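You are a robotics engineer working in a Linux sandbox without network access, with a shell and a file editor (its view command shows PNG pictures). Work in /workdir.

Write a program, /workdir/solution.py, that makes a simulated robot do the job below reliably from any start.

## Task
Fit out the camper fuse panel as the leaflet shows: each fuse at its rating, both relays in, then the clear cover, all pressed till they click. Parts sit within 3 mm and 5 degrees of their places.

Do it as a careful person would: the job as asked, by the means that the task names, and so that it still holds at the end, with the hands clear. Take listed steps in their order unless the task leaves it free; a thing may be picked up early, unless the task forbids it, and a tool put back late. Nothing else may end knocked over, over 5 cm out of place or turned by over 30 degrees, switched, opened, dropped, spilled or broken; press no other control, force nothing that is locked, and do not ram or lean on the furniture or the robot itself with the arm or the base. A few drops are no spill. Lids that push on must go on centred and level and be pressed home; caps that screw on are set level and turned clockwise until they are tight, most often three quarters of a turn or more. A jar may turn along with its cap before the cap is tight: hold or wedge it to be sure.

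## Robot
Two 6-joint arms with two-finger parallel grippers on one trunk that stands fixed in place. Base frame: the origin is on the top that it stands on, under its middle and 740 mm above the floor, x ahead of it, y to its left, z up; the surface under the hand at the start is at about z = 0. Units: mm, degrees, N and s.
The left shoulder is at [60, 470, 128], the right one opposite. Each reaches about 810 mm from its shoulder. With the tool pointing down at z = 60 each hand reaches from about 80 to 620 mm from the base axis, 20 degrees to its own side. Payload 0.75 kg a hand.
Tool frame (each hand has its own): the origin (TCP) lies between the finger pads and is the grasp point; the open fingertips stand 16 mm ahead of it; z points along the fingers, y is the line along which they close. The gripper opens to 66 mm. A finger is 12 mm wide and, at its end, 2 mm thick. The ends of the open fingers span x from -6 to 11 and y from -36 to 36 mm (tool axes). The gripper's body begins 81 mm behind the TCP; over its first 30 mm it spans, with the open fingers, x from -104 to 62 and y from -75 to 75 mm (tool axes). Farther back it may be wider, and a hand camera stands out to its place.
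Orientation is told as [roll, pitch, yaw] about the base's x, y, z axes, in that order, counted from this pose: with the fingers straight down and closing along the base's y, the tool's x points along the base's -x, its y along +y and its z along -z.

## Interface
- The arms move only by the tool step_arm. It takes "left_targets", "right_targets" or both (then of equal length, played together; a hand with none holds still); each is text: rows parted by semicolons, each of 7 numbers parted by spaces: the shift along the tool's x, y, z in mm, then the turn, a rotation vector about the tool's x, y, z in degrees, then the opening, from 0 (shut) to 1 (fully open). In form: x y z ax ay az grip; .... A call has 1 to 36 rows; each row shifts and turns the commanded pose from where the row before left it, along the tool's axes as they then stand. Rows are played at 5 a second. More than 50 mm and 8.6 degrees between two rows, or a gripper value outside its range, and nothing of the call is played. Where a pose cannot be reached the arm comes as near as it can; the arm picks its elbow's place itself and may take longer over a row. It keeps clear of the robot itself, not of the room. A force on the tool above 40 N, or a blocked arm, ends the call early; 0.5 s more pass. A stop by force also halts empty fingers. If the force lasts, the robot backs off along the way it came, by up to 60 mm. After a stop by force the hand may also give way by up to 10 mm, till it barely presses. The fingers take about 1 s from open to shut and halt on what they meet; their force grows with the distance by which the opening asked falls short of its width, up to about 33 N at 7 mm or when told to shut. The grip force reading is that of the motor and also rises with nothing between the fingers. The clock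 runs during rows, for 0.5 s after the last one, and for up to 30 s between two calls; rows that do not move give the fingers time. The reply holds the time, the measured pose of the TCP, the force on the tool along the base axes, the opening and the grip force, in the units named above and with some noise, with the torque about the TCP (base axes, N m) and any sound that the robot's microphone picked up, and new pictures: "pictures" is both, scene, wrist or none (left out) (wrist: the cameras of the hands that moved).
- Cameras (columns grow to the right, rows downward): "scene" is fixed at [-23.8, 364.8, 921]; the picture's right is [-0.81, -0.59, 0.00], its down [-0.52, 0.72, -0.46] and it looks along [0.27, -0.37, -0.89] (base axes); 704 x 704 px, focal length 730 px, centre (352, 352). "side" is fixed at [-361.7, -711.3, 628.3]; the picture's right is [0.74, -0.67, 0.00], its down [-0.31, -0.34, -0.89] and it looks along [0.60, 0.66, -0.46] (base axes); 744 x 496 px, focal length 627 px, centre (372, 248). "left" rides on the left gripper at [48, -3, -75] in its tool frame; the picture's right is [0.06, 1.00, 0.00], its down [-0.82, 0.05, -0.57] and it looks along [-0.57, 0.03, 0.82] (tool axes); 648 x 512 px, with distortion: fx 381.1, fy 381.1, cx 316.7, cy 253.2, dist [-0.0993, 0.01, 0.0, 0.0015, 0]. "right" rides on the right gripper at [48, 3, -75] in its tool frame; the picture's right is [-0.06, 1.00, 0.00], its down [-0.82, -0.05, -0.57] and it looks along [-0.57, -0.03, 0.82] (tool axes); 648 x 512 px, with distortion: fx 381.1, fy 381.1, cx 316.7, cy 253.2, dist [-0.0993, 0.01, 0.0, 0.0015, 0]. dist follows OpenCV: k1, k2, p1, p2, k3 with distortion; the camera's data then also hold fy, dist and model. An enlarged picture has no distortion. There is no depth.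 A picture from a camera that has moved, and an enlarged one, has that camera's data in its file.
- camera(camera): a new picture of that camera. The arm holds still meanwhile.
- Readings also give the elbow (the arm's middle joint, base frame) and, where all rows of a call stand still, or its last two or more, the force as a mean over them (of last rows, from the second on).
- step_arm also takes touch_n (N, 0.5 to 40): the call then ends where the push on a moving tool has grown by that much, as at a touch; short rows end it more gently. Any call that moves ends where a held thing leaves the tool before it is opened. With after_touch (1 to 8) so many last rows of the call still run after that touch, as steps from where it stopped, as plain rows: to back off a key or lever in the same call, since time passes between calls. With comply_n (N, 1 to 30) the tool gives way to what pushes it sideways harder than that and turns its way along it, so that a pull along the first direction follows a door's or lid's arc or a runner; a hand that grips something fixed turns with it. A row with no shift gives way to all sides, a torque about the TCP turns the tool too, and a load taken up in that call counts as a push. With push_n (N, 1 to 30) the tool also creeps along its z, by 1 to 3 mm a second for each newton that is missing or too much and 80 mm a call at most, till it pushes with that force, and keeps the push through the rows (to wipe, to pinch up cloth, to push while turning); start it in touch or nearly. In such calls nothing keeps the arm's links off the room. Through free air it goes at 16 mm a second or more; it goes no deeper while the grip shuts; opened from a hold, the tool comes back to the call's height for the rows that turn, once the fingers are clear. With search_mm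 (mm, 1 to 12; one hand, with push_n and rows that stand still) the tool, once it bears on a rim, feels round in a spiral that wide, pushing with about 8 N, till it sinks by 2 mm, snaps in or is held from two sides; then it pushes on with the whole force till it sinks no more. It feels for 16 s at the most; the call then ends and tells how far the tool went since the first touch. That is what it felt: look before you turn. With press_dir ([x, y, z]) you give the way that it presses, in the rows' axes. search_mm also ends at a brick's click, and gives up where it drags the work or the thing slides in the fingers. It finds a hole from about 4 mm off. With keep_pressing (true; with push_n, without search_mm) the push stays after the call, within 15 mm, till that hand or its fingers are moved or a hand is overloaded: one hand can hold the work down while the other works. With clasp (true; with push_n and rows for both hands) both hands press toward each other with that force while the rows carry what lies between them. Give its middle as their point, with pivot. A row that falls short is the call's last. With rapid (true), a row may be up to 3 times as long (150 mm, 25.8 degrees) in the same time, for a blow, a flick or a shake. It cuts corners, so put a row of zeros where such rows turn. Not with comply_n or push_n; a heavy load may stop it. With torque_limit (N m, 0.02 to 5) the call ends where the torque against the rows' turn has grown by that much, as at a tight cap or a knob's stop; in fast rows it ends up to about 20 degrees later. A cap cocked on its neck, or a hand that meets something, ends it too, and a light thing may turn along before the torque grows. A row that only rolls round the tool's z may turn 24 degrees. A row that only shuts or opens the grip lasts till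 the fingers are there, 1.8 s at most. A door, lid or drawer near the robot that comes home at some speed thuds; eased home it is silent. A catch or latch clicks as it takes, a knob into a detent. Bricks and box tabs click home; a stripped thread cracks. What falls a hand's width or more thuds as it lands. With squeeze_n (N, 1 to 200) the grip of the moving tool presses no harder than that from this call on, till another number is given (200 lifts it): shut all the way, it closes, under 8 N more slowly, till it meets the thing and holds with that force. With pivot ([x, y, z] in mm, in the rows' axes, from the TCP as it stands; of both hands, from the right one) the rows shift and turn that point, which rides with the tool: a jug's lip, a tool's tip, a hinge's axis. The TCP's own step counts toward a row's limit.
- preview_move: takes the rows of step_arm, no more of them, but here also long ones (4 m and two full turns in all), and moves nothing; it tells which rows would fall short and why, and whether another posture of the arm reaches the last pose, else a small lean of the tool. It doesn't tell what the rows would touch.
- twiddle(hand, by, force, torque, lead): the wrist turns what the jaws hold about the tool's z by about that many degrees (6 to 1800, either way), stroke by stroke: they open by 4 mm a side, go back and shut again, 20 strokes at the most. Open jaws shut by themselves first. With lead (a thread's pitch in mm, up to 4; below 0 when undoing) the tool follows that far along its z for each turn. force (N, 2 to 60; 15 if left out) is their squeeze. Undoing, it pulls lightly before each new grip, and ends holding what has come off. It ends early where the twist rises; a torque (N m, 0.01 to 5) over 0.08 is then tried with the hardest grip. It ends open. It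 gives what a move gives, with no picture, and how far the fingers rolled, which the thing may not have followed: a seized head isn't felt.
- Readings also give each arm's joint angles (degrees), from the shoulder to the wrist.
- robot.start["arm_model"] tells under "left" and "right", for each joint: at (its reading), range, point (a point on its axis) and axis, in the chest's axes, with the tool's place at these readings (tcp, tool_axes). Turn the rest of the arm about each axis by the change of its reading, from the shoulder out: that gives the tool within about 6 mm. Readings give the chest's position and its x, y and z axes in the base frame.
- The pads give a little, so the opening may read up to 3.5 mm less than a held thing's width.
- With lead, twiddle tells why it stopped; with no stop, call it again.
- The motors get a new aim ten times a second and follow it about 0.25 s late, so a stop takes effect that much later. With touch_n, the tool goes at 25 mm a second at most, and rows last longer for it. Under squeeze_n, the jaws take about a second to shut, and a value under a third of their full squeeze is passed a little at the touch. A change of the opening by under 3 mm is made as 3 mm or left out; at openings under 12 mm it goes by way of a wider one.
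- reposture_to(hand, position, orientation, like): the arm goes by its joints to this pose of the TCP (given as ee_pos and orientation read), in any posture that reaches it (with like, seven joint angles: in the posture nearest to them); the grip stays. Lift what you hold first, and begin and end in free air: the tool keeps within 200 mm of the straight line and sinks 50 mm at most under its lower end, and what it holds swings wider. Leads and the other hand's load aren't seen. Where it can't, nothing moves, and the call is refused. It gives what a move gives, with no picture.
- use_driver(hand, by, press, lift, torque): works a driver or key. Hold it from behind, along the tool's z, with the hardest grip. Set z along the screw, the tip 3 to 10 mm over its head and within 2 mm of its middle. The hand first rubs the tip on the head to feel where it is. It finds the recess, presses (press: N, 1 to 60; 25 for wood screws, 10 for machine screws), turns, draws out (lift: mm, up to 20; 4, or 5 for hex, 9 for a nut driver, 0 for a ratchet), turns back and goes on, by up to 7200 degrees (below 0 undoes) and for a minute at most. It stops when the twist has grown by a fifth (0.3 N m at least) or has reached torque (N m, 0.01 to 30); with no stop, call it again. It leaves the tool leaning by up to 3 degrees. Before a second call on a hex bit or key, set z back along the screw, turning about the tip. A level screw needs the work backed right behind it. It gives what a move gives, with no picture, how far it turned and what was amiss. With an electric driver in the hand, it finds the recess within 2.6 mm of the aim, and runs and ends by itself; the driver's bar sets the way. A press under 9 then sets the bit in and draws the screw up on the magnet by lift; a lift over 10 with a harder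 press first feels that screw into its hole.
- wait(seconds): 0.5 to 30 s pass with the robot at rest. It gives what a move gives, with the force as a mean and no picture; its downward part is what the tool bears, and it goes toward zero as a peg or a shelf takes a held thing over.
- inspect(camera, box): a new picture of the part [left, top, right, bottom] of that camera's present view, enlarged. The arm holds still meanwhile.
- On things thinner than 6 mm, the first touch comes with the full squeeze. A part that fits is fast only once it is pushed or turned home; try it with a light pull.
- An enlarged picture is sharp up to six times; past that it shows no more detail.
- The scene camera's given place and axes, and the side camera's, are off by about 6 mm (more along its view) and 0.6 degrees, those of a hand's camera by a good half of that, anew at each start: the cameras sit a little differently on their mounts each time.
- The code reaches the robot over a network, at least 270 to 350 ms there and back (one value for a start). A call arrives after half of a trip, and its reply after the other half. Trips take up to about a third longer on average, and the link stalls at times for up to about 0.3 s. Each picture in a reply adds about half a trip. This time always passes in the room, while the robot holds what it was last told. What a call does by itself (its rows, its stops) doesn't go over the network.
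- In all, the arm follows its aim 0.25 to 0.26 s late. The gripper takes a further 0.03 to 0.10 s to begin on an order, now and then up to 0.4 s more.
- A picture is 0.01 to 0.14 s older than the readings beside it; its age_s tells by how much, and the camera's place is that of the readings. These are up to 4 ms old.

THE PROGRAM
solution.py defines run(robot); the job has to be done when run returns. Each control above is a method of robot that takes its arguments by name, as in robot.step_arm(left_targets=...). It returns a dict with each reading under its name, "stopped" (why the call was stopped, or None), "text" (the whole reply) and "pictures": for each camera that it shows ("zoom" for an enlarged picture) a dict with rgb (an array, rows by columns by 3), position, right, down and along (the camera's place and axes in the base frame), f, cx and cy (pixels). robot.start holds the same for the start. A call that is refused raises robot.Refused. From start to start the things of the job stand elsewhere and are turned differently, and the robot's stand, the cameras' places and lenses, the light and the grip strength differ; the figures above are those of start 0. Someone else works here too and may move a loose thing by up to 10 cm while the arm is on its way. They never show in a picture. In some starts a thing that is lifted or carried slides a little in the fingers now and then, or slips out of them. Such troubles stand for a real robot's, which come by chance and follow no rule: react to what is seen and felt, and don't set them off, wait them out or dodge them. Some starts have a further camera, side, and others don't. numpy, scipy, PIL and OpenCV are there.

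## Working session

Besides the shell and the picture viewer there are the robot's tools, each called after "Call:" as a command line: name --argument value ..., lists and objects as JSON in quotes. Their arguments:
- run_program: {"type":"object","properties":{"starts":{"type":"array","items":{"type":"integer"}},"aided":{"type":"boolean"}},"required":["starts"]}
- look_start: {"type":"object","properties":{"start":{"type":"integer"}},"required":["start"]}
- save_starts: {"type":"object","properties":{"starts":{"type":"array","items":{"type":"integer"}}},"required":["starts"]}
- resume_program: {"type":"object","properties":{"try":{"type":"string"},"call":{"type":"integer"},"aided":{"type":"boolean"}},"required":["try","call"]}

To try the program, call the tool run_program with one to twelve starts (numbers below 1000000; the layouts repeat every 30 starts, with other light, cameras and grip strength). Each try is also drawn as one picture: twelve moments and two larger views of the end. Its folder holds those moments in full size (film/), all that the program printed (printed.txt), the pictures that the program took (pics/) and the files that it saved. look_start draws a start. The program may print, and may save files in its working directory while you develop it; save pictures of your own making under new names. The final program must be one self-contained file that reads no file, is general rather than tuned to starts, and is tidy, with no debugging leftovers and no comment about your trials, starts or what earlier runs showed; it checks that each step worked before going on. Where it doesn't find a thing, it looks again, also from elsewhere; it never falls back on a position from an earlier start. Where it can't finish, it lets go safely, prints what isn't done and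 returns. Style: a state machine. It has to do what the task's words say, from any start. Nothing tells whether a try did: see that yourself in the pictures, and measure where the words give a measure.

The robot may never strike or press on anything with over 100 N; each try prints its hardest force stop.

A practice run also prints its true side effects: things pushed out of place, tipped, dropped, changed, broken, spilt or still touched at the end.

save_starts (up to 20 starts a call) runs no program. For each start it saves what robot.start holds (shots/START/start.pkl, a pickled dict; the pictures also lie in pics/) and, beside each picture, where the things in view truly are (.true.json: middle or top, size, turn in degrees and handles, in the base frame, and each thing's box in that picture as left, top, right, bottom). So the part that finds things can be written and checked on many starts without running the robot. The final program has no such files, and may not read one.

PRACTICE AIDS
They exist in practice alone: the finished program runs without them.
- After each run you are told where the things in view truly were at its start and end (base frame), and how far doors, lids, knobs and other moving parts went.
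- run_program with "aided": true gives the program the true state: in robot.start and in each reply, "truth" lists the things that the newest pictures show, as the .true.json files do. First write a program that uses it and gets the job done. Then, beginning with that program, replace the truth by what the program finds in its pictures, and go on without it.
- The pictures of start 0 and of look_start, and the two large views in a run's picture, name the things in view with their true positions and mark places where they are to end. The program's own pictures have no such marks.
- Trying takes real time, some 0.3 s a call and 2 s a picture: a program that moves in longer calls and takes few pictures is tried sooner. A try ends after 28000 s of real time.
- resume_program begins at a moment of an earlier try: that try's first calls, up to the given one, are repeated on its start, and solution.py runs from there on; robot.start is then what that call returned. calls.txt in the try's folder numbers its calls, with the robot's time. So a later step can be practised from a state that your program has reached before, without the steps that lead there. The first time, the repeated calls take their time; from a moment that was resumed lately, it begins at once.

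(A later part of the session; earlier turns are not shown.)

```bash
cd /workdir && cat src/e_colour.py src/f_parts.py src/g_find.py src/h_kin.py
```

```text
# ---------------------------------------------------------------------------
# Colours, with the bench's wood as the reference
# ---------------------------------------------------------------------------
WOOD = np.array([1.0, 0.85, 0.65])
# The cameras' tone curve makes hue and saturation depend on brightness; these
# tables give them at the brightnesses in LEVELS.
LEVELS = [40, 70, 120, 200, 250]
WOOD_SATURATION = [0.45, 0.43, 0.40, 0.34, 0.27]
VIVID_SATURATION = [0.86, 0.79, 0.68, 0.60, 0.48]
HUE_RANGES = {"red": (-20, [7, 8, 10, 12, 13]), "orange": ([7, 8, 10, 12, 13], [22, 25, 29, 35, 40]),
              "yellow": ([31, 32, 34, 38, 42], 75), "green": (80, 165), "blue": (200, 250),
              "purple": (255, 320), "brown": (15, [28.5, 28.5, 28.7, 30.5, 31.5]),
              "wood": ([28.5, 28.5, 28.7, 30.5, 31.5], 42)}


def bench_colour(views):
    """The commonest colour of the bench in one camera's pictures, red taken as 1."""
    seen = []
    for view in views:
        image, shown = view.plan(view.rgb, np.eye(4), np.arange(100, 480, 4.0),
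                                 np.arange(-500, 350, 4.0), 0.0)
        seen.append(image[shown & (image[..., 0] > 70) & (image.max(axis=2) < 250)])
    seen = np.vstack(seen)
    tints = np.log((seen[:, 1:] + 1) / seen[:, :1])
    tint = np.median(tints, axis=0)
    for reach in (0.2, 0.1, 0.06):
        tint = np.median(tints[norm(tints - tint, axis=1) < reach], axis=0)
    return np.r_[1.0, np.exp(tint)]


def tones(view):
    """Hue, saturation and brightness of a picture after white balance."""
    balanced = blur(view.rgb, 0.7) * (WOOD / view.bench).astype(np.float32)
    hue, saturation, value = cv2.split(cv2.cvtColor(balanced, cv2.COLOR_RGB2HSV))
    return wrap(hue - 150) + 150, saturation * value / (value + 4), value


def likeness(view, colour):
    """How much each pixel looks like this colour, from 0 to 1."""
    hue, saturation, value = tones(view)

    def limit(table):
        return np.interp(value, LEVELS, np.broadcast_to(table, len(LEVELS)))

    paleness = 1 - saturation / limit(WOOD_SATURATION)
    if colour == "grey":
        like = ramp(paleness, 0.15, 0.55) * ramp(value, 35, 75)
    elif colour == "clear":
        like = ramp(paleness, 0.05, 0.45) * ramp(value, 50, 80)
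    elif colour == "white":
        like = ramp(paleness, 0.2, 0.45) * ramp(value, 55, 90)
    elif colour == "brass":
        like = ramp(paleness, -0.2, -0.5) * ramp(np.minimum(hue - 20, 62 - hue), 0, 4) * ramp(value, 15, 35)
    else:
        low, high = map(limit, HUE_RANGES[colour])
        like = ramp(np.minimum(hue - low, high - hue), -1.5, 1.5) * ramp(saturation * value, 8, 20)
        vivid = ramp(saturation - limit(VIVID_SATURATION), -0.08, 0.08)
        if colour in ("brown", "wood"):
            like *= ramp(paleness, 0.4, 0.2) * (1 - vivid)
        else:
            like *= vivid if colour in ("orange", "yellow") else ramp(saturation, 0.3, 0.5)
    return like.astype(np.float32)

# ---------------------------------------------------------------------------
# The things on the bench
# ---------------------------------------------------------------------------
FUSE = Shape([((-14, -3.72, 0), (14, 3.72, 20), 0.5), ((-14.5, -4.45, 18.8), (14.5, 4.45, 21.4), 1.0)],
             [((x - 4, -0.4, -12.7), (x + 4, 0.4, 0)) for x in (-8.35, 8.35)])
RELAY = Shape([((-14, -14, 0), (14, 14, 25), 1.6)],
              [((x - a, y - b, -11), (x + a, y + b, 0)) for x, y, kind in RELAY_PINS
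               for a, b in [(3.15, 0.4) if kind == 1 else (0.4, 3.15)]],
              mark=np.array([(0.45, -5.9, 25), (0.45, 5.9, 25), (9.5, 0, 25)]))
COVER = Shape([((-23.2, -126.2, 0), (23.2, 126.2, 40), 1.0)])
HOLDER_Z = 20.0
FUSE_HOLDER = Shape([((-30, -125, 0), (30, 125, HOLDER_Z), 0.0)])
RELAY_HOLDER = Shape([((-30, -65, 0), (30, 65, HOLDER_Z), 0.0)])
# The leaflet stands as a tent; its origin is the middle of its front foot.
LEAFLET_POINTS = np.array([(x, y, z) for y in (-212, 212) for x, z in ((0, 0), (193, 0), (133, 265))])
LEAFLET_SLOPE = frame((0, 26.6, 0))
PANEL_BOXES = [((-42, -131, 0), (28, 131, LABEL_Z)), ((-20, -123, 0), (20, 123, DECK_Z)),
               ((28, -30, 0), (42, 112, 15)), ((-13, -152, 0), (13, 152, 8))]


class Part:
    """Something to be fitted; `seat` is its pose in the panel's axes when it is home."""

    def __init__(self, name, colour, shape, seat):
        self.name, self.colour, self.shape, self.seat = name, colour, shape, seat
        self.pose = None
        self.rough = True
        self.fitted = False
        self.other_places = []
        self.rests = []
        self.misses = []


def parts_in_order():
    """The leaflet's steps: 30, 50, 20, 60 and 40 A along the row, the relays, the cover."""
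    ratings = [(30, "green"), (50, "red"), (20, "yellow"), (60, "blue"), (40, "orange")]
    fuses = [Part(f"{amps} A fuse", colour, FUSE, shift(0, y, DECK_Z))
             for (amps, colour), y in zip(ratings, FUSE_Y)]
    relays = [Part(f"{nth} relay", "grey", RELAY, shift(0, y, DECK_Z))
              for nth, y in zip(("first", "second"), RELAY_Y)]
    return fuses + relays + [Part("cover", "clear", COVER, shift(z=LABEL_Z))]

# ---------------------------------------------------------------------------
# Finding things: roughly on a map of the bench, then closely in one picture
# ---------------------------------------------------------------------------
CELL = 2.5
FIXED = 1e-3
MAP_X, MAP_Y = np.arange(-20, 690, CELL), np.arange(-740, 480, CELL)


def bench_map(views, colour, z):
    """For each cell of the level z, the evidence for a colour: from -1 to 1, and 0 if unseen."""
    total = count = 0.0
    for view in views:
        like, shown = view.plan(likeness(view, colour), np.eye(4), MAP_X, MAP_Y, z)
        steepness = view.pose[2, 3] / np.hypot(view.pose[2, 3], np.hypot(
            MAP_X[:, None] - view.pose[0, 3], MAP_Y - view.pose[1, 3]))
        weight = shown * (steepness > 0.45) * steepness ** 2
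        total, count = total + weight * (2 * like - 1), count + weight
    return (total / np.maximum(count, 0.15)).astype(np.float32)


def spot_area(evidence, low, high, yaws, rim=8.0):
    """The level pose at which a rectangle is best filled and its rim clear, and how well."""
    steps = np.arange(-int((max(norm(low), norm(high)) + rim) / CELL), 1) * CELL
    grid = np.stack(np.meshgrid(*[np.r_[steps, -steps[-2::-1]]] * 2, indexing="ij"), -1)
    best = (-1.0, None)
    for yaw in yaws:
        local = grid @ turn_z(yaw)[:2, :2]
        beyond = np.maximum(low - local, local - high).max(axis=2)
        inside = ramp(beyond, CELL / 2, -CELL / 2).astype(np.float32)
        template = 2 * inside - (beyond < rim)
        score = cv2.filter2D(evidence, -1, template, borderType=cv2.BORDER_CONSTANT)
        r, c = np.unravel_index(score.argmax(), score.shape)
        if score[r, c] / abs(template).sum() > best[0]:
            best = (score[r, c] / abs(template).sum(), flat(MAP_X[r], MAP_Y[c], yaw))
    return best


def spot_patches(views, colour, radius, z):
    """Places of lone patches of a colour, the clearest first, each with its score."""
    found = []
    core, outer = (disc(r / CELL).astype(np.float32) for r in (radius, radius + 26))
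    gap = disc((radius + 18) / CELL)
    outer -= np.pad(gap, (len(outer) - len(gap)) // 2)
    for view in views:
        like = np.maximum(bench_map([view], colour, z), 0)
        like = cv2.morphologyEx(like, cv2.MORPH_CLOSE, disc(2))
        score = cv2.filter2D(like, -1, core / core.sum()) - cv2.filter2D(like, -1, outer / outer.sum())
        score = blur(score, 1.5)
        for r, c in np.argwhere((score == cv2.dilate(score, gap)) & (score > 0.12)):
            place = np.array([MAP_X[r], MAP_Y[c], z])
            sight = view.pose[:3, 3] - place
            found.append((score[r, c] * (sight[2] / norm(sight)) ** 2, place))
    places = []
    for score, place in sorted(found, key=lambda item: -item[0]):
        if all(norm(place - other) > 28 for _, other in places):
            places.append((score, place))
    return places


def colour_finder(view, colour, shape, pose):
    """Goes by a part's colour, less its faint glow on other things, lettering and glare filled in."""
    like = likeness(view, colour)
    if shape is FUSE and (like > 0.9).any():
        _, saturation, value = tones(view)
        chroma = saturation * value
        usual = np.percentile(chroma[like > 0.9], 80)
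        like *= ramp(chroma, 0.18 * usual, 0.5 * usual)
    pixels_per_mm = view.focal[0] / norm(shape.centre(pose) - view.pose[:3, 3])
    like = cv2.morphologyEx(like, cv2.MORPH_CLOSE, disc(5 if shape is COVER else 1 + 1.2 * pixels_per_mm))
    if shape is FUSE:
        filled = binary_fill_holes(like > 0.7)
        holes = cv2.dilate((filled & (like <= 0.7)).astype(np.uint8), disc(2))
        like = np.maximum(like, holes * cv2.erode(filled.astype(np.uint8), disc(1)))
    return AreaFinder(view, like, shape)


def close_finder(view, colour, shape, pose):
    return EdgeFinder(view, shape, pose) if shape is RELAY else colour_finder(view, colour, shape, pose)


def mark_darkness(view, shape, pose):
    """How much darker the place of the mark is than the top face as a whole, up to 1."""
    middle = shape.mark.mean(axis=0)
    mark = np.vstack([middle + spread * (shape.mark - middle) for spread in (0.15, 0.35, 0.55, -0.25)])
    face = np.array([(x, y, middle[2]) for x in range(-10, 11, 4) for y in range(-10, 11, 4)])
    dark, light = (sample(view.grey, view.pixels(pose, points)) for points in (mark, face))
    return 1 - np.median(dark) / (np.percentile(light, 60) + 1)


def keyed(view, shape, pose):
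    """The pose turned about its axis so that the mark is in place, if that can be seen."""
    sight = (inv(pose) @ view.pose)[:3, 3] - shape.high * UP
    if (shape.mark is None or sight[2] < 0.17 * norm(sight)
            or not view.shows(view.pixels(pose, shape.high * UP))):
        return pose
    poses = [pose @ flat(0, 0, yaw) for yaw in (0, 90, 180, 270)]
    darkness = np.array([mark_darkness(view, shape, guess) for guess in poses])
    second, first = np.sort(darkness)[-2:]
    return poses[darkness.argmax()] if first > max(second, 0) + 0.35 else pose


def metal_evidence(view, colour, shape, body):
    """For each pixel, whether it shows a pin: from -1 to 1, and 0 behind a finger."""
    if shape is RELAY:
        green = blur(view.rgb[..., 1], 0.7)
        ring = cv2.dilate(body, np.ones((9, 9)), iterations=int(np.sqrt(body.sum()) / 10) + 1) > body
        usual = np.percentile(green[ring], 70) if ring.any() else 255
        metal = np.maximum(likeness(view, "brass"), ramp(green, usual + 15, usual + 35)
                           * ramp(green, 180, 210) * (body == 0))
    else:
        metal = 1 - sum(likeness(view, name) for name in ("wood", "brown", colour))
    return (2 * metal - 1) * (view.hidden == 0)


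def right_way_up(view, colour, shape, pose, margin=0.0):
    """Of the poses with the same outline, the one that the pins and the mark agree with.

    With a margin (mm squared), the given pose stands unless another is better by that much.
    """
    body = stencil(view.size, [view.pixels(pose, shape.points)])
    evidence = metal_evidence(view, colour, shape, body)
    pixels_per_mm = view.focal[0] / norm(shape.centre(pose) - view.pose[:3, 3])

    def agreement(guess):
        eye = (inv(guess) @ view.pose)[:3, 3]
        pins = stencil(view.size, [view.pixels(guess, corners(*pin)) for pin in shape.pins])
        score = evidence[(pins > 0) & ((body == 0) | (eye[2] < 0))].sum()
        if guess[2, 2] > 0.9:
            score = max(score, 0.0)
        if shape.mark is not None and eye[2] > shape.high[2]:
            mark = stencil(view.size, [view.pixels(guess, shape.mark)]) > 0
            darkness = ramp(mark_darkness(view, shape, guess), 0.15, 0.45)
            score += 3 * (2 * darkness * (evidence[mark] < 0) - 1).sum()
        return score / pixels_per_mm ** 2

    guesses = [shape.placed(pose @ turn, shape.centre(pose)) for turn in shape.look_alikes()]
    best = max((guess for guess in guesses if shape is RELAY or guess[2, 2] > -0.7), key=agreement)
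    return pose if margin and agreement(best) < max(agreement(pose) + margin, 10) else best


def freedom(pose, axis, turn_about, turn_across, shift_along, shift_across):
    """How far a fit may move a pose about and along each of its own axes, given one axis."""
    along = abs(np.asarray(axis, float) @ pose[:3, :3]) > 0.7
    return np.r_[np.where(along, turn_about, turn_across), np.where(along, shift_along, shift_across)]


def level(shape, pose):
    """The nearest pose in which the body rests on one of its faces."""
    up = pose[2, :3]
    face = pose[:3, :3] @ (np.sign(up) * (abs(up) == abs(up).max()))
    axis = np.cross(face, (0, 0, 1))
    turn = rot(axis / max(norm(axis), 1e-9) * np.degrees(np.arccos(min(face[2], 1.0))))
    return shape.placed(turn @ pose[:3, :3], shape.centre(pose))


def at_height(view, shape, pose, foot):
    """The pose slid along the line of sight till the body's foot is at this height."""
    sight = shape.centre(pose) - view.pose[:3, 3]
    return shift(*(sight * (foot - shape.foot(pose)) / sight[2])) @ pose


def find_part(view, colour, shape, centre, reach, support):
    """A resting part's pose from a picture of its place, and how well it fits.

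    `support` gives the height of what lies under a point.
    """
    rests = [np.eye(4), frame((90, 0, 0))] + [frame((0, 90, 0))] * (shape is FUSE)
    turns = [[flat(0, 0, yaw) @ rest for yaw in range(0, 180, 6)] for rest in rests]
    pose = shape.placed(np.eye(4), centre)
    pose, fill = colour_finder(view, colour, shape, pose).match(
        [shape.placed(turn, centre) for turn in turns[0][::2] + turns[1][::2]], reach)
    if fill < 0.1:
        return pose, 0.0
    finder = close_finder(view, colour, shape, pose)
    guesses = []
    for group, foot in itertools.product(turns, (0, shape.pin_length, HOLDER_Z, DECK_Z, DECK_Z + 6)):
        poses = [at_height(view, shape, shape.placed(turn, shape.centre(pose)), foot) for turn in group]
        guess, fill = finder.match(poses, 10)
        ground = support(shape.centre(guess))
        if foot == ground or (group is turns[0] and (0 < foot - ground <= shape.pin_length
                                                     or (foot, ground) == (HOLDER_Z, 0))):
            guesses.append((fill, foot, guess))
    found = []
    for fill, foot, guess in sorted(guesses, key=lambda item: -item[0])[:3]:
        guess, _ = finder.fit(guess, freedom(guess, UP, 8, FIXED, 1, 8), finder.reaches[:2] * 2)
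        guess = at_height(view, shape, right_way_up(view, colour, shape, guess), foot)
        guess, quality = finder.fit(guess, freedom(guess, UP, 5, FIXED, 0.3, 5))
        found.append(((fill + quality) / 2, quality, at_height(view, shape, guess, foot)))
    score, quality, pose = max(found, key=lambda item: item[0], default=(0.0, 0.0, pose))
    if quality < 0.5:
        leaning, ground = pose, support(shape.centre(pose))
        for reaches in ((4, 3, 2.5, 1.5), (1.5, 0.8, 0.5, 0.4)):
            leaning = at_height(view, shape, leaning, np.clip(shape.foot(leaning), ground, ground + 9))
            leaning, other = finder.fit(leaning, (12, 12, 12, 1, 1, 1), reaches)
        if other > max(0.65, quality + 0.3) and abs(leaning[2, :3]).max() < 0.99:
            return keyed(view, shape, leaning), other
    return keyed(view, shape, pose), score


def find_cover(view, guess, reach):
    """The pose of the cover where it stands on the bench, and how well it fits."""
    finder = colour_finder(view, "clear", COVER, guess)
    pose = finder.match([guess @ flat(0, 0, yaw) for yaw in range(-20, 21, 2)], reach)[0]
    for stage in (1, 2):
        pose = at_height(view, COVER, pose, 0.0)
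        if stage == 2:
            pose = finder.match([pose @ shift(y=y) for y in sorted(range(-100, 101, 5), key=abs)], 2)[0]
        pose, quality = finder.fit(pose, freedom(pose, UP, 5, FIXED, 1, 8), (7, 4, 2.5, 1.5, 1))
    inside = (stencil(view.size, [view.pixels(pose, COVER.points)]) > 0) & (view.hidden == 0)
    fill = 2 * finder.image[inside].sum() / (inside.sum() + 1) - 1
    return at_height(view, COVER, pose, 0.0), (quality + fill) / 2


def rechecked(view, colour, shape, pose):
    """A relay's pose turned over or round, if this picture plainly shows it so."""
    return keyed(view, shape, right_way_up(view, colour, shape, pose, 60)) if shape is RELAY else pose


def find_again(view, colour, shape, pose):
    """A part's pose from the hand that is about to take it; None if it isn't there."""
    if shape is COVER:
        pose, quality = find_cover(view, pose, 12)
        return pose if quality > 0.35 else None
    finder = close_finder(view, colour, shape, pose)
    best, least = None, 0.85
    for yaw in (0, -5, 5, -10, 10):
        match, fill = finder.match([shape.placed(flat(0, 0, yaw) @ pose, shape.centre(pose))], 12)
        guess, quality = finder.fit(match, freedom(match, UP, 4, FIXED, 2, 4))
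        if quality < 0.8 and abs(guess[2, 3] - match[2, 3]) > 3:
            guess, quality = finder.fit(match, freedom(match, UP, 4, FIXED, FIXED, 4))
        if fill + quality > least:
            best, least = guess, fill + quality + 0.03
    return None if best is None else rechecked(view, colour, shape, best)


def centred(shape, hold):
    """A part's pose in the tool's axes once the fingers have squared and centred it."""
    axis = hold[:3, abs(hold[1, :3]).argmax()]
    turn = rot(np.degrees(np.cross(axis, (0, np.sign(axis[1]), 0)))) @ hold[:3, :3]
    return shape.placed(turn, shape.centre(hold) * [1, 0, 1])


def blindness(shape, hold):
    """From 0 to 1, how nearly the hand's camera looks along a held fuse, which hides its lean."""
    _, y, z = apply(inv(hold), EYE) - shape.high * UP
    return ramp(np.degrees(np.arctan2(abs(y), z)), 16, 8) if shape is FUSE else 0.0


def find_held(view, colour, shape, hold):
    """A held part's pose in the tool's axes, from where it was before; None if it isn't seen."""
    pose, closing = view.tool @ hold, view.tool[:3, 1]
    whole = copy.copy(view)
    whole.hidden = np.zeros_like(view.hidden)
    finder = close_finder(whole, colour, shape, pose)
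    sigma = freedom(pose, closing, 6, 0.6, 0.7, 4)
    first = finder.match([pose], 3)[0] if shape is RELAY else pose
    best, quality = finder.fit(first, sigma / [1 + 30 * blindness(shape, hold), 1, 1, 1, 1, 1])
    if quality < 0.7:
        poses = [shape.placed(frame(angle * closing) @ pose, shape.centre(pose) + near * view.pose[:3, 2])
                 for near in (0, -5, 5, 10) for angle in (0, -8, 8, -16, 16, -26, 26, -38, 38)]
        other = finder.fit(finder.match(poses, 12)[0], sigma, [1.6 * r for r in finder.reaches[:2]])[0]
        other, better = finder.fit(other, sigma)
        if better > quality + 0.12:
            best, quality = other, better
    found = inv(view.tool) @ rechecked(view, colour, shape, best)
    if shape is COVER:  # its ends are seen too poorly to tell of a shift along it
        found = found @ shift(y=(apply(inv(found), PAD) - apply(inv(hold), PAD))[1])
    return found if quality > 0.35 else None

# ---------------------------------------------------------------------------
# The arm's geometry
# ---------------------------------------------------------------------------
def turn_y(angle):
    c, s = np.cos(np.radians(angle)), np.sin(np.radians(angle))
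    return np.array([[c, 0, s], [0, 1, 0], [-s, 0, c]])


def turn_z(angle):
    c, s = np.cos(np.radians(angle)), np.sin(np.radians(angle))
    return np.array([[c, -s, 0], [s, c, 0], [0, 0, 1]])


class Linkage:
    """Six joints: waist, shoulder, elbow, and a wrist whose three axes meet."""

    def __init__(self, model, chest):
        moving = [i for i, (low, high) in enumerate(model["range"]) if high > low]
        self.moving = moving
        self.limits = np.array(model["range"])[moving]
        points = np.array(model["point"])[moving] + chest
        self.sense = np.sign(model["axis"][0][2])
        self.shoulder = points[1]
        self.upper, self.fore = norm(points[2] - points[1]), norm(points[4] - points[2])
        self.hand = norm(model["tcp"] + np.array(chest) - points[4])
        rise = np.degrees(np.arccos((points[2] - points[1])[2] / self.upper))
        waist = np.radians(self.sense * model["at"][0])
        ahead = (points[2] - points[1])[:2] @ [np.cos(waist), np.sin(waist)]
        self.crook = np.copysign(rise, ahead) - model["at"][1]

    def chain(self, q):
        """The tool's pose, and each joint's place and axis."""
        waist = turn_z(self.sense * q[0])
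        fore = waist @ turn_y(q[1] + q[2])
        rolled = fore @ turn_z(self.sense * q[3])
        tool = rolled @ turn_y(q[4]) @ turn_z(self.sense * q[5])
        elbow = self.shoulder + (waist @ turn_y(q[1] + self.crook))[:, 2] * self.upper
        wrist = elbow + fore[:, 2] * self.fore
        places = np.array([self.shoulder, self.shoulder, elbow, wrist, wrist, wrist])
        axes = np.array([self.sense * waist[:, 2], waist[:, 1], waist[:, 1],
                         self.sense * fore[:, 2], rolled[:, 1], self.sense * tool[:, 2]])
        return frame(tool, wrist + tool[:, 2] * self.hand), places, axes

    def pose(self, q):
        return self.chain(q)[0]

    def joints(self, pose, margin=0.0, longest=None, strict=True):
        """The joint angles for a tool pose, elbow up; None where it is out of reach."""
        x, y, z = pose[:3, 3] - pose[:3, 2] * self.hand - self.shoulder
        span = np.sqrt(x * x + y * y + z * z)
        if strict and not 150 < span < (longest or 598.0):
            return None
        waist = np.degrees(np.arctan2(y, x))
        lean = np.degrees(np.arctan2(np.hypot(x, y), z))
        a, b = self.upper, self.fore
        span = min(span, a + b - 3 if longest is None else longest)
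        upper = lean - np.degrees(np.arccos((a * a + span * span - b * b) / (2 * a * span)))
        fore = lean + np.degrees(np.arccos((b * b + span * span - a * a) / (2 * b * span)))
        rest = (turn_z(waist) @ turn_y(fore)).T @ pose[:3, :3]
        roll, pitch, spin = np.degrees([np.arctan2(rest[1, 2], rest[0, 2]),
                                        np.arccos(np.clip(rest[2, 2], -1, 1)),
                                        np.arctan2(rest[2, 1], -rest[2, 0])])
        q = np.array([self.sense * waist, upper - self.crook, fore - upper + self.crook,
                      self.sense * roll, pitch, self.sense * spin])
        within = (q > self.limits[:, 0] + margin).all() and (q < self.limits[:, 1] - margin).all()
        return q if within or not strict else None


def read_pose(reply, side):
    turn = Rotation.from_euler("xyz", reply[side + "_orientation"], degrees=True).as_matrix()
    return frame(turn @ TOOL_DOWN, reply[side + "_ee_pos"])


def tool_pose(point, yaw, tilt=0.0):
    """The tool pointing down at this yaw; a tilt above 0 lowers the hand camera's side."""
    return frame(turn_z(yaw) @ TOOL_DOWN @ turn_y(-tilt), point)
```

```bash
cd /workdir && cat src/i_arm.py src/j_room.py src/k_bench.py
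```

```text
# ---------------------------------------------------------------------------
# An arm: what its readings are off by, and moves that allow for its friction
# ---------------------------------------------------------------------------
FULL_OPENING = 66.0
PAD = np.array([4.9, 0.0, 8.0])
EYE = np.array([48.0, 0.0, -75.0])
# Edges of the finger on the +y side, from its inner face: tip, inner back, outer front.
FINGER_EDGES = np.array([[(11.3, 0.1, 16.2), (-1.6, 0.0, 16.0)],
                         [(-1.6, 0.0, 16.0), (-16.6, 4.2, -24.8)],
                         [(9.4, 4.7, 10.0), (15.4, 17.75, -20.0)]])
KNUCKLE = np.array([(21, 8, -52), (21, 120, -52), (-35, 9, -75), (-35, 120, -75)])
OFFSET_SIGMA = np.array([2.0, 0.4, 0.4, 4.0, 3.0, 3.0])
MOUNT_SIGMA = np.array([0.3, 0.3, 0.3, 3.0, 3.0, 4.0])
FINGER_MOUNT_SIGMA = np.array([0.3, 0.3, 0.3, 0.4, 0.3, 0.6])
STAND_SIGMA = np.array([0.15, 0.15, 0.15, 1.0, 1.0, 1.0])
JOINT_FRICTION = np.array([0.12, 0.8, 0.42, 0.05, 0.2, 0.15])
STIFFNESS = np.array([3.0, 4.0, 4.0, 1.5, 1.5, 0.3])  # N m per degree
PUSH_GAIN = np.array([0.5, 0.5, 0.75])


def fingertip(tool):
    """The lowest point of the shut fingers: the middle of their end, or its edge if they lean."""
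    return np.array([4.9 - 6.0 * np.clip(8 * tool[2, 0], -1, 1), 0.0, 16.0])


class Halted(Exception):
    """A move through what should have been free air was stopped."""


class Arm:
    def __init__(self, robot, side):
        self.robot, self.side = robot, side
        start = robot.start
        self.linkage = Linkage(start["arm_model"][side], start["chest position"])
        self.reply = start
        self.command = read_pose(start, side)
        self.opening = FULL_OPENING
        self.optics = View(start["pictures"][side])
        self.lens = inv(self.command) @ self.optics.told
        self.offsets = np.zeros(6)
        self.mount, self.mount_prior = np.zeros(6), (np.zeros(6), MOUNT_SIGMA)
        self.stand = np.zeros(6)
        self.lag = {1: JOINT_FRICTION.copy(), -1: -JOINT_FRICTION}
        self.sightings = []
        self.clicks = 0
        self.adrift = False
        self.bench_colour = WOOD

    # --- where it is -------------------------------------------------------
    def angles(self, pose):
        return self.linkage.joints(pose, strict=False)

    def true_pose(self, q):
        return untwist(self.stand) @ self.linkage.pose(q + self.offsets)

    def joints_for(self, pose, **limits):
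        """The readings at which the tool truly has this pose; None if out of reach."""
        q = self.linkage.joints(inv(untwist(self.stand)) @ pose, **limits)
        return None if q is None else q - self.offsets

    @property
    def q(self):
        return self.angles(read_pose(self.reply, self.side))

    @property
    def pose(self):
        return self.true_pose(self.q)

    @property
    def width(self):
        return self.reply[self.side + "_grip_width"]

    @property
    def force(self):
        return np.array(self.reply[self.side + "_force"])

    @property
    def camera(self):
        return untwist(self.mount) @ self.lens

    def place_view(self, view):
        """Gives a picture of this hand its camera's true pose, and marks the fingers in it."""
        view.arm, view.q = self, self.angles(view.told @ inv(self.lens))
        view.tool = self.true_pose(view.q)
        view.pose, view.bench = view.tool @ self.camera, self.bench_colour
        view.hidden[:] = 0
        for side in (-1, 1):
            finger = view.tool @ np.diag([1.0, side, 1.0, 1.0]) @ shift(y=view.width / 2)
            margin = view.focal[0] * 0.012
            view.hide(finger, np.vstack([FINGER_EDGES.reshape(-1, 3), (21.8, 31.7, -52)]), margin)
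            view.hide(finger, np.vstack([FINGER_EDGES[1], KNUCKLE]) + [0, 1, 0], margin)
        return view

    def look(self, point=None, radius=0.0):
        """A picture of the hand's camera: all of it, or enlarged round a point in the room."""
        if point is None:
            picture = self.robot.camera(camera=self.side)["pictures"][self.side]
        else:
            point, size = apply(inv(self.pose @ self.camera), point), self.optics.size
            half = np.clip(radius * self.optics.focal[0] / max(point[2], 30), 50, size.min() / 2)
            middle = np.clip(self.optics.project(point), half, size - half)
            box = [int(edge) for edge in (*(middle - half), *(middle + half))]
            picture = self.robot.inspect(camera=self.side, box=box)["pictures"]["zoom"]
        view = View(picture)
        view.width = self.width
        return self.place_view(view)

    def find_fingers(self, views):
        """Learns how the camera sits on its mount from the open fingers' outline."""
        image = np.max([np.log(view.grey + 20) for view in views], axis=0)
        points, directions, middles = [], [], []
        for side in (-1, 1):
            edges = (FINGER_EDGES + [0, views[0].width / 2, 0]) * [1, side, 1]
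            for (a, b), count in zip(edges, (6, 10, 10)):
                points += list(a + np.outer(np.linspace(0.15, 0.85, count), b - a))
                directions += [(b - a) / norm(b - a)] * count
                middles += [edges.mean((0, 1))] * count
        points, directions, middles = map(np.array, (points, directions, middles))
        view = copy.copy(views[0])
        view.pose, view.hidden = np.eye(4), np.zeros_like(view.hidden)
        pose = np.eye(4)
        for reach in (40, 25, 12, 6, 4):
            pixels, normals, values, shown = cross_profiles(view, image, inv(self.lens) @ pose,
                                                            points, directions, reach, middles)
            offsets, good = best_steps(values[:, 2:] - values[:, :-2], shown, 0.25)
            view.pose = self.lens
            pose, error, _ = solve_pose(view, pose, points[good],
                                        (pixels + offsets[:, None] * normals)[good], normals[good],
                                        np.eye(4), MOUNT_SIGMA, reach * 0.15)
            view.pose = np.eye(4)
        if (abs(error) < 0.7).sum() > 0.7 * len(points):
            self.mount = twist(inv(pose))
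            self.mount_prior = (self.mount.copy(), FINGER_MOUNT_SIGMA)

    # --- moving ------------------------------------------------------------
    def send(self, poses, hold=0, **options):
        """Plays a path of commanded poses, then `hold` still rows."""
        grip = float(np.clip(self.opening / FULL_OPENING, 0, 1))
        steps = []
        for pose in poses:
            step = twist(inv(self.command) @ pose)
            parts = int(max(norm(step[:3]) / 8.0, norm(step[3:]) / 45.0)) + 1
            path = [self.command @ untwist(step * i / parts) for i in range(parts + 1)]
            steps += [twist(inv(a) @ b) for a, b in zip(path, path[1:])]
            self.command = pose
        steps += [np.zeros(6)] * hold
        for first in range(0, len(steps), 36):
            rows = ";".join(" ".join(f"{value:.3f}" for value in (*step[3:], *step[:3], grip))
                            for step in steps[first:first + 36])
            self.reply = self.robot.step_arm(**{self.side + "_targets": rows}, **options)
            sounds = " ".join(line for line in self.reply["text"].splitlines() if "heard:" in line)
            self.clicks += sounds.count("snap") + sounds.count("click") - sounds.count("pop")
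            if self.reply["stopped"]:
                self.command = read_pose(self.reply, self.side)
                break
        return self.reply

    def follow(self, path, hold=1, learn=True):
        """Goes through joint readings, leading each joint by what it has been seen to lag."""
        begin = self.q
        lead = self.angles(self.command) - begin
        poses, turning_point, heading = [], begin.copy(), np.zeros(6)
        for q in path:
            moved = abs(q - turning_point) > 0.04
            heading[moved] = np.sign(q - turning_point)[moved]
            turning_point[moved] = q[moved]
            wanted = np.where(heading > 0, self.lag[1], np.where(heading < 0, self.lag[-1], lead))
            poses.append(self.linkage.pose(q + wanted))
        if not self.send(poses, hold)["stopped"] and learn:
            lag = self.angles(self.command) - self.q
            for sense in (1, -1):
                slid = (heading == sense) & (abs(self.q - begin) > 0.15)
                stuck = (heading == sense) & ~slid & (sense * (lag - self.lag[sense]) > 0)
                change = np.where(slid, 0.6, 1.0 * stuck) * (lag - self.lag[sense])
                self.lag[sense] += np.clip(change, -0.7, 0.7)
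        return self.reply

    def line(self, target, step=12.0):
        """Joint readings along the straight way to a true pose."""
        here = self.pose
        way = twist(inv(here) @ target)
        count = int(max(norm(way[3:]) / step, norm(way[:3]) / 5.0)) + 1
        return [self.joints_for(between(here, target, i / count), strict=False)
                for i in range(1, count + 1)]

    def move(self, target, step=12.0, learn=True):
        return self.follow(self.line(target, step), learn=learn)

    def settle(self, target, within=0.8):
        """Makes up for what a move fell short by; gives the distance that is left."""
        for _ in range(3):
            if norm((self.pose - target)[:3, 3]) < within or self.move(target, 3)["stopped"]:
                break
        return norm((self.pose - target)[:3, 3])

    def push(self, force, point=PAD, aside=(0, 0, 0)):
        """Leads the joints so that they push straight down at a point of the tool.

        Waist, shoulder and elbow go by the force read; the wrist goes by its stiffness alone.
        """
        q, wanted = self.q, force * UP - aside
        tool, places, axes = self.linkage.chain(q)
        lead = self.angles(self.command) - q
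        excess = np.cross(axes, places[-1] - places) @ ((self.force - wanted) * PUSH_GAIN) / 1000
        load = np.cross(axes, apply(tool, point) - places) @ wanted / 1000
        lead[:3] += excess[:3] / STIFFNESS[:3]
        lead[3:] = ((self.lag[1] + self.lag[-1]) / 2 - load / STIFFNESS)[3:]
        return self.send([self.linkage.pose(q + lead)], 2)

    def seek(self, reach, force):
        """Feels round in a spiral for a socket under the tool, and pushes into it."""
        down = [float(value) for value in self.command[:3, :3].T @ -UP]
        if not self.send([], 3, push_n=force, search_mm=reach, press_dir=down)["stopped"]:
            # The search has shifted the robot's aim by an unknown way; a touch stop draws it in.
            aim = self.command
            self.send([shift(z=0.7 * i) @ aim for i in range(1, 9)], touch_n=0.5)
            self.command = frame(aim[:3, :3], self.reply[self.side + "_ee_pos"])
            self.adrift = True

    def anchor(self):
        """Sets the robot's aim to the one kept here, if they may differ. For free air only."""
        if self.adrift:
            self.adrift = False
            angles = Rotation.from_matrix(self.command[:3, :3] @ TOOL_DOWN).as_euler("xyz", degrees=True)
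            self.reply = self.robot.reposture_to(
                hand=self.side, position=self.command[:3, 3].tolist(), orientation=angles.tolist(),
                like=list(self.reply[self.side + "_joint angles"]))

    def grip(self, opening, hold=2, **options):
        self.opening = opening
        return self.send([], hold, **options)


def calibrate(arms, panel):
    """Fits the arms' joint offsets and camera mounts, and the panel's pose, to all sightings."""
    arms = [arm for arm in arms if arm.sightings]

    def misfit(x):
        pose = flat(*x[:3])
        terms = []
        for arm, own in zip(arms, x[3:].reshape(-1, 3, 6)):
            offsets, mount, stand = own
            camera, base = untwist(mount) @ arm.lens, inv(pose) @ untwist(stand)
            terms += [offsets / OFFSET_SIGMA, (mount - arm.mount_prior[0]) / arm.mount_prior[1],
                      stand / STAND_SIGMA]
            terms += [weight @ twist(inv(base @ arm.linkage.pose(q + offsets) @ camera @ seen))
                      for q, seen, weight in arm.sightings]
        return np.concatenate(terms)

    first = np.concatenate([[panel[0, 3], panel[1, 3], yaw_of(panel)]]
                           + [np.r_[arm.offsets, arm.mount, arm.stand] for arm in arms])
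    x = least_squares(misfit, first, loss="soft_l1", f_scale=2.0, max_nfev=15, ftol=1e-4).x
    for arm, own in zip(arms, x[3:].reshape(-1, 3, 6)):
        arm.offsets, arm.mount, arm.stand = own.copy()
    return flat(*x[:3])


def sighting(view, pose, firmness):
    """What one picture tells of the panel: joint readings, pose in the camera, weight."""
    spread = 4 * inv(firmness) + np.diag([0.06, 0.1, 0.05, 0.25, 0.25, 0.25]) ** 2
    return view.q, inv(view.pose) @ pose, np.linalg.cholesky(inv(spread)).T


# ---------------------------------------------------------------------------
# Keeping clear: the hand as points, and what stands in the room as blocks
# ---------------------------------------------------------------------------
# Sections of a finger: z, its x from and to, its thickness, and the room it is given.
FINGER_SECTIONS = [(16, -3, 11.5, 2, 0), (10, -6, 12, 4.7, 0), (2, -8, 13, 8.2, 0.5),
                   (-8, -11, 14, 12.5, 1), (-20, -16, 16, 18, 2), (-35, -22, 18, 24, 3),
                   (-52, -28, 22, 32, 4), (-68, -35, 22, 40, 5)]


@functools.lru_cache(maxsize=None)
def hand_points(opening):
    """Points on the hand in the tool's axes, each with the room it needs as a fourth number."""
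    fingers = [(x, side * (opening / 2 + y), z, room)
               for z, back, front, thickness, room in FINGER_SECTIONS for side in (-1, 1)
               for x in np.linspace(back, front, 3) for y in (0, thickness)]
    body = np.vstack([surface_points((-104, -75, -111), (62, 75, -81), 31),
                      surface_points((-104, -35, -160), (62, 35, -130), 60),
                      surface_points((-35, -35, -235), (35, 35, -190), 80)])
    return np.vstack([fingers, np.c_[body, np.full(len(body), 7.0)]])


class Blocks:
    """Obstacles, each given by a pose and its low and high corner."""

    def __init__(self, blocks):
        poses, low, high = (np.array(column, float) for column in zip(*blocks))
        self.turns = poses[:, :3, :3]
        self.middles = poses[:, :3, 3] + np.einsum("nij,nj->ni", self.turns, (low + high) / 2)
        self.halves = (high - low) / 2

    def gaps(self, points):
        """Each point's distance from the nearest block; below 0 inside one."""
        beyond = abs((points - self.middles[:, None]) @ self.turns) - self.halves[:, None]
        return (norm(np.maximum(beyond, 0), axis=2) + np.minimum(beyond.max(axis=2), 0)).min(0)

    def room_for(self, pose, points):
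        return (self.gaps(apply(pose, points[:, :3])) - points[:, 3]).min()

# ---------------------------------------------------------------------------
# What is known of the bench
# ---------------------------------------------------------------------------
class Bench:
    def __init__(self, arms):
        self.panel = self.leaflet = self.wood = None
        self.holders = []
        self.parts = parts_in_order()
        self.spare = Part("spare fuse", "purple", FUSE, None)
        self.robot_blocks = [(np.eye(4), (-48, -48, 0), (48, 48, 75)),
                             (np.eye(4), (-25, -25, 0), (25, 25, 1000))]
        self.robot_blocks += [(shift(*arm.linkage.shoulder[:2]), (-110, -105, 0), (105, 105, 25))
                              for arm in arms]

    def blocks(self, without=None):
        found = [(np.eye(4), (-2000, -2000, -200), (2000, 2000, 0))] + self.robot_blocks
        if self.panel is not None:
            found += [(self.panel, low, high) for low, high in PANEL_BOXES]
        if self.leaflet is not None:
            found += [(self.leaflet @ LEAFLET_SLOPE, (-4, -218, 0), (10, 218, 302)),
                      (self.leaflet, (110, -218, 0), (200, 218, 215))]
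        found += [(pose, shape.low, shape.high) for shape, pose in self.holders]
        for part in self.parts + [self.spare]:
            if part is without or part.pose is None:
                continue
            shape = part.shape
            if part.rough and shape is not COVER:
                half = 11 if shape is FUSE else 20
                found.append((flat(*part.pose[:2, 3], 0), (-half, -half, 0), (half, half, 44)))
            else:
                found.append((part.pose, shape.all_points.min(axis=0), shape.high))
        return Blocks(found)

    def support(self, point):
        """The height of the bench, a holder or the panel under a point."""
        tops = [(self.panel, low, high) for low, high in PANEL_BOXES[:2]]
        tops += [(pose, shape.low, shape.high) for shape, pose in self.holders]
        heights = [0.0]
        for pose, low, high in tops:
            local = apply(inv(pose), point)[:2]
            if (local > low[:2]).all() and (local < high[:2]).all():
                heights.append(high[2])
        return max(heights)

    def is_bare(self, points):
        """Whether bare wood was seen under all these points."""
        rows, columns = np.rint((points[:, :2] - [MAP_X[0], MAP_Y[0]]) / CELL).astype(int).T
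        inside = (rows >= 0) & (rows < len(MAP_X)) & (columns >= 0) & (columns < len(MAP_Y))
        return inside.all() and self.wood[rows, columns].min() > 0

    def seat_for(self, part, pose, panel=None):
        """Of a part's seated poses, the one that is turned most like this pose."""
        seat = (self.panel if panel is None else panel) @ part.seat
        return max((seat @ twin for twin in part.shape.twins),
                   key=lambda other: np.trace((inv(other) @ pose)[:3, :3]))

    def in_socket(self, part, pose):
        error = twist(inv(self.seat_for(part, pose)) @ pose)
        highest = error[5] + (part.shape is COVER) * COVER.high[1] * abs(np.radians(error[0]))
        return (norm(error[:3]) < 12 and norm(error[3:5]) < (9 if part.shape is COVER else 5.5)
                and -4 < error[5] and highest < part.shape.travel - 3)

    def hide_fitted(self, view):
        for part in self.parts:
            if part.fitted:
                view.hide(part.pose, part.shape.points, 4)
        return view

    def hide_pale(self, view):
        """Marks the things that could be taken for the cover."""
        view.hide(self.panel, LABEL, 4)
        if self.leaflet is not None:
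            view.hide(self.leaflet, LEAFLET_POINTS, 8)
        return self.hide_fitted(view)

    def find_leaflet(self, views):
        score, pose = spot_area(bench_map(views, "white", 0), np.array([0, -212]),
                                np.array([30, 212]), range(-42, 43, 3))
        if score > 0.25:
            self.leaflet = pose

    def read(self, views):
        """Finds where the loose things are in pictures that together show the bench."""
        for view in views:
            for pose, low, high in self.robot_blocks[:1] + self.robot_blocks[2:]:
                view.hide(pose, corners(low, high), 3)
            view.hide(self.panel, LABEL, 4)
            self.hide_fitted(view)
        self.find_leaflet(views)
        for view in views:
            self.hide_pale(view)
        self.wood = blur(bench_map(views, "wood", 0), 2)
        self.find_holders(views)
        self.find_loose_parts(views)

    def outline(self):
        """For each cell of the map, whether it lies within the bench's top."""
        wood = cv2.morphologyEx((self.wood > 0.3).astype(np.uint8), cv2.MORPH_OPEN, disc(8))
        return stencil(wood.shape[::-1], [np.argwhere(wood)[:, ::-1]] if wood.any() else []) > 0

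    def find_holders(self, views):
        brown = bench_map(views, "brown", 18)
        cells = np.stack(np.meshgrid(MAP_X, MAP_Y, [10.0], indexing="ij"), -1).reshape(-1, 3)
        self.holders = []
        for shape in (FUSE_HOLDER, RELAY_HOLDER):
            score, pose = spot_area(brown, shape.low[:2], shape.high[:2], range(0, 180, 3))
            if score > 0.3:
                self.holders.append((shape, pose))
                covered = Blocks([(pose, shape.low, shape.high)]).gaps(cells) < 5
                brown[covered.reshape(brown.shape)] = -1

    def find_loose_parts(self, views):
        cover = self.parts[-1]
        if not cover.fitted:
            clear = np.where(self.outline(), bench_map(views, "clear", 20), np.float32(-0.5))
            score, pose = spot_area(clear, COVER.low[:2], COVER.high[:2], range(0, 180, 3))
            cover.pose, cover.rough = pose if score > 0.25 else None, True
        loose = [part for part in self.parts[:-1] + [self.spare] if not part.fitted]
        for colour in dict.fromkeys(part.colour for part in loose):
            alike = [part for part in loose if part.colour == colour]
            if colour == "grey":
                views = [view.without(cover.pose, COVER.points) for view in views]
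            places = spot_patches(views, colour, *((12, 18) if colour == "grey" else (8, 30)))
            places = [place for _, place in sorted(places, key=lambda item: -self.odds(*item))]
            for part in alike:
                part.rough = True
                part.pose = part.shape.placed(np.eye(4), places.pop(0)) if places else None
            for part in alike:
                part.other_places = places[:3]

    def odds(self, score, place):
        """A loose part is likely on a holder, and unlikely on the panel or far from it."""
        score *= {0: 1, HOLDER_Z: 2}.get(self.support(place), 0.3)
        return score / (1 + (norm(place[:2] - self.panel[:2, 3]) / 330) ** 6)
```

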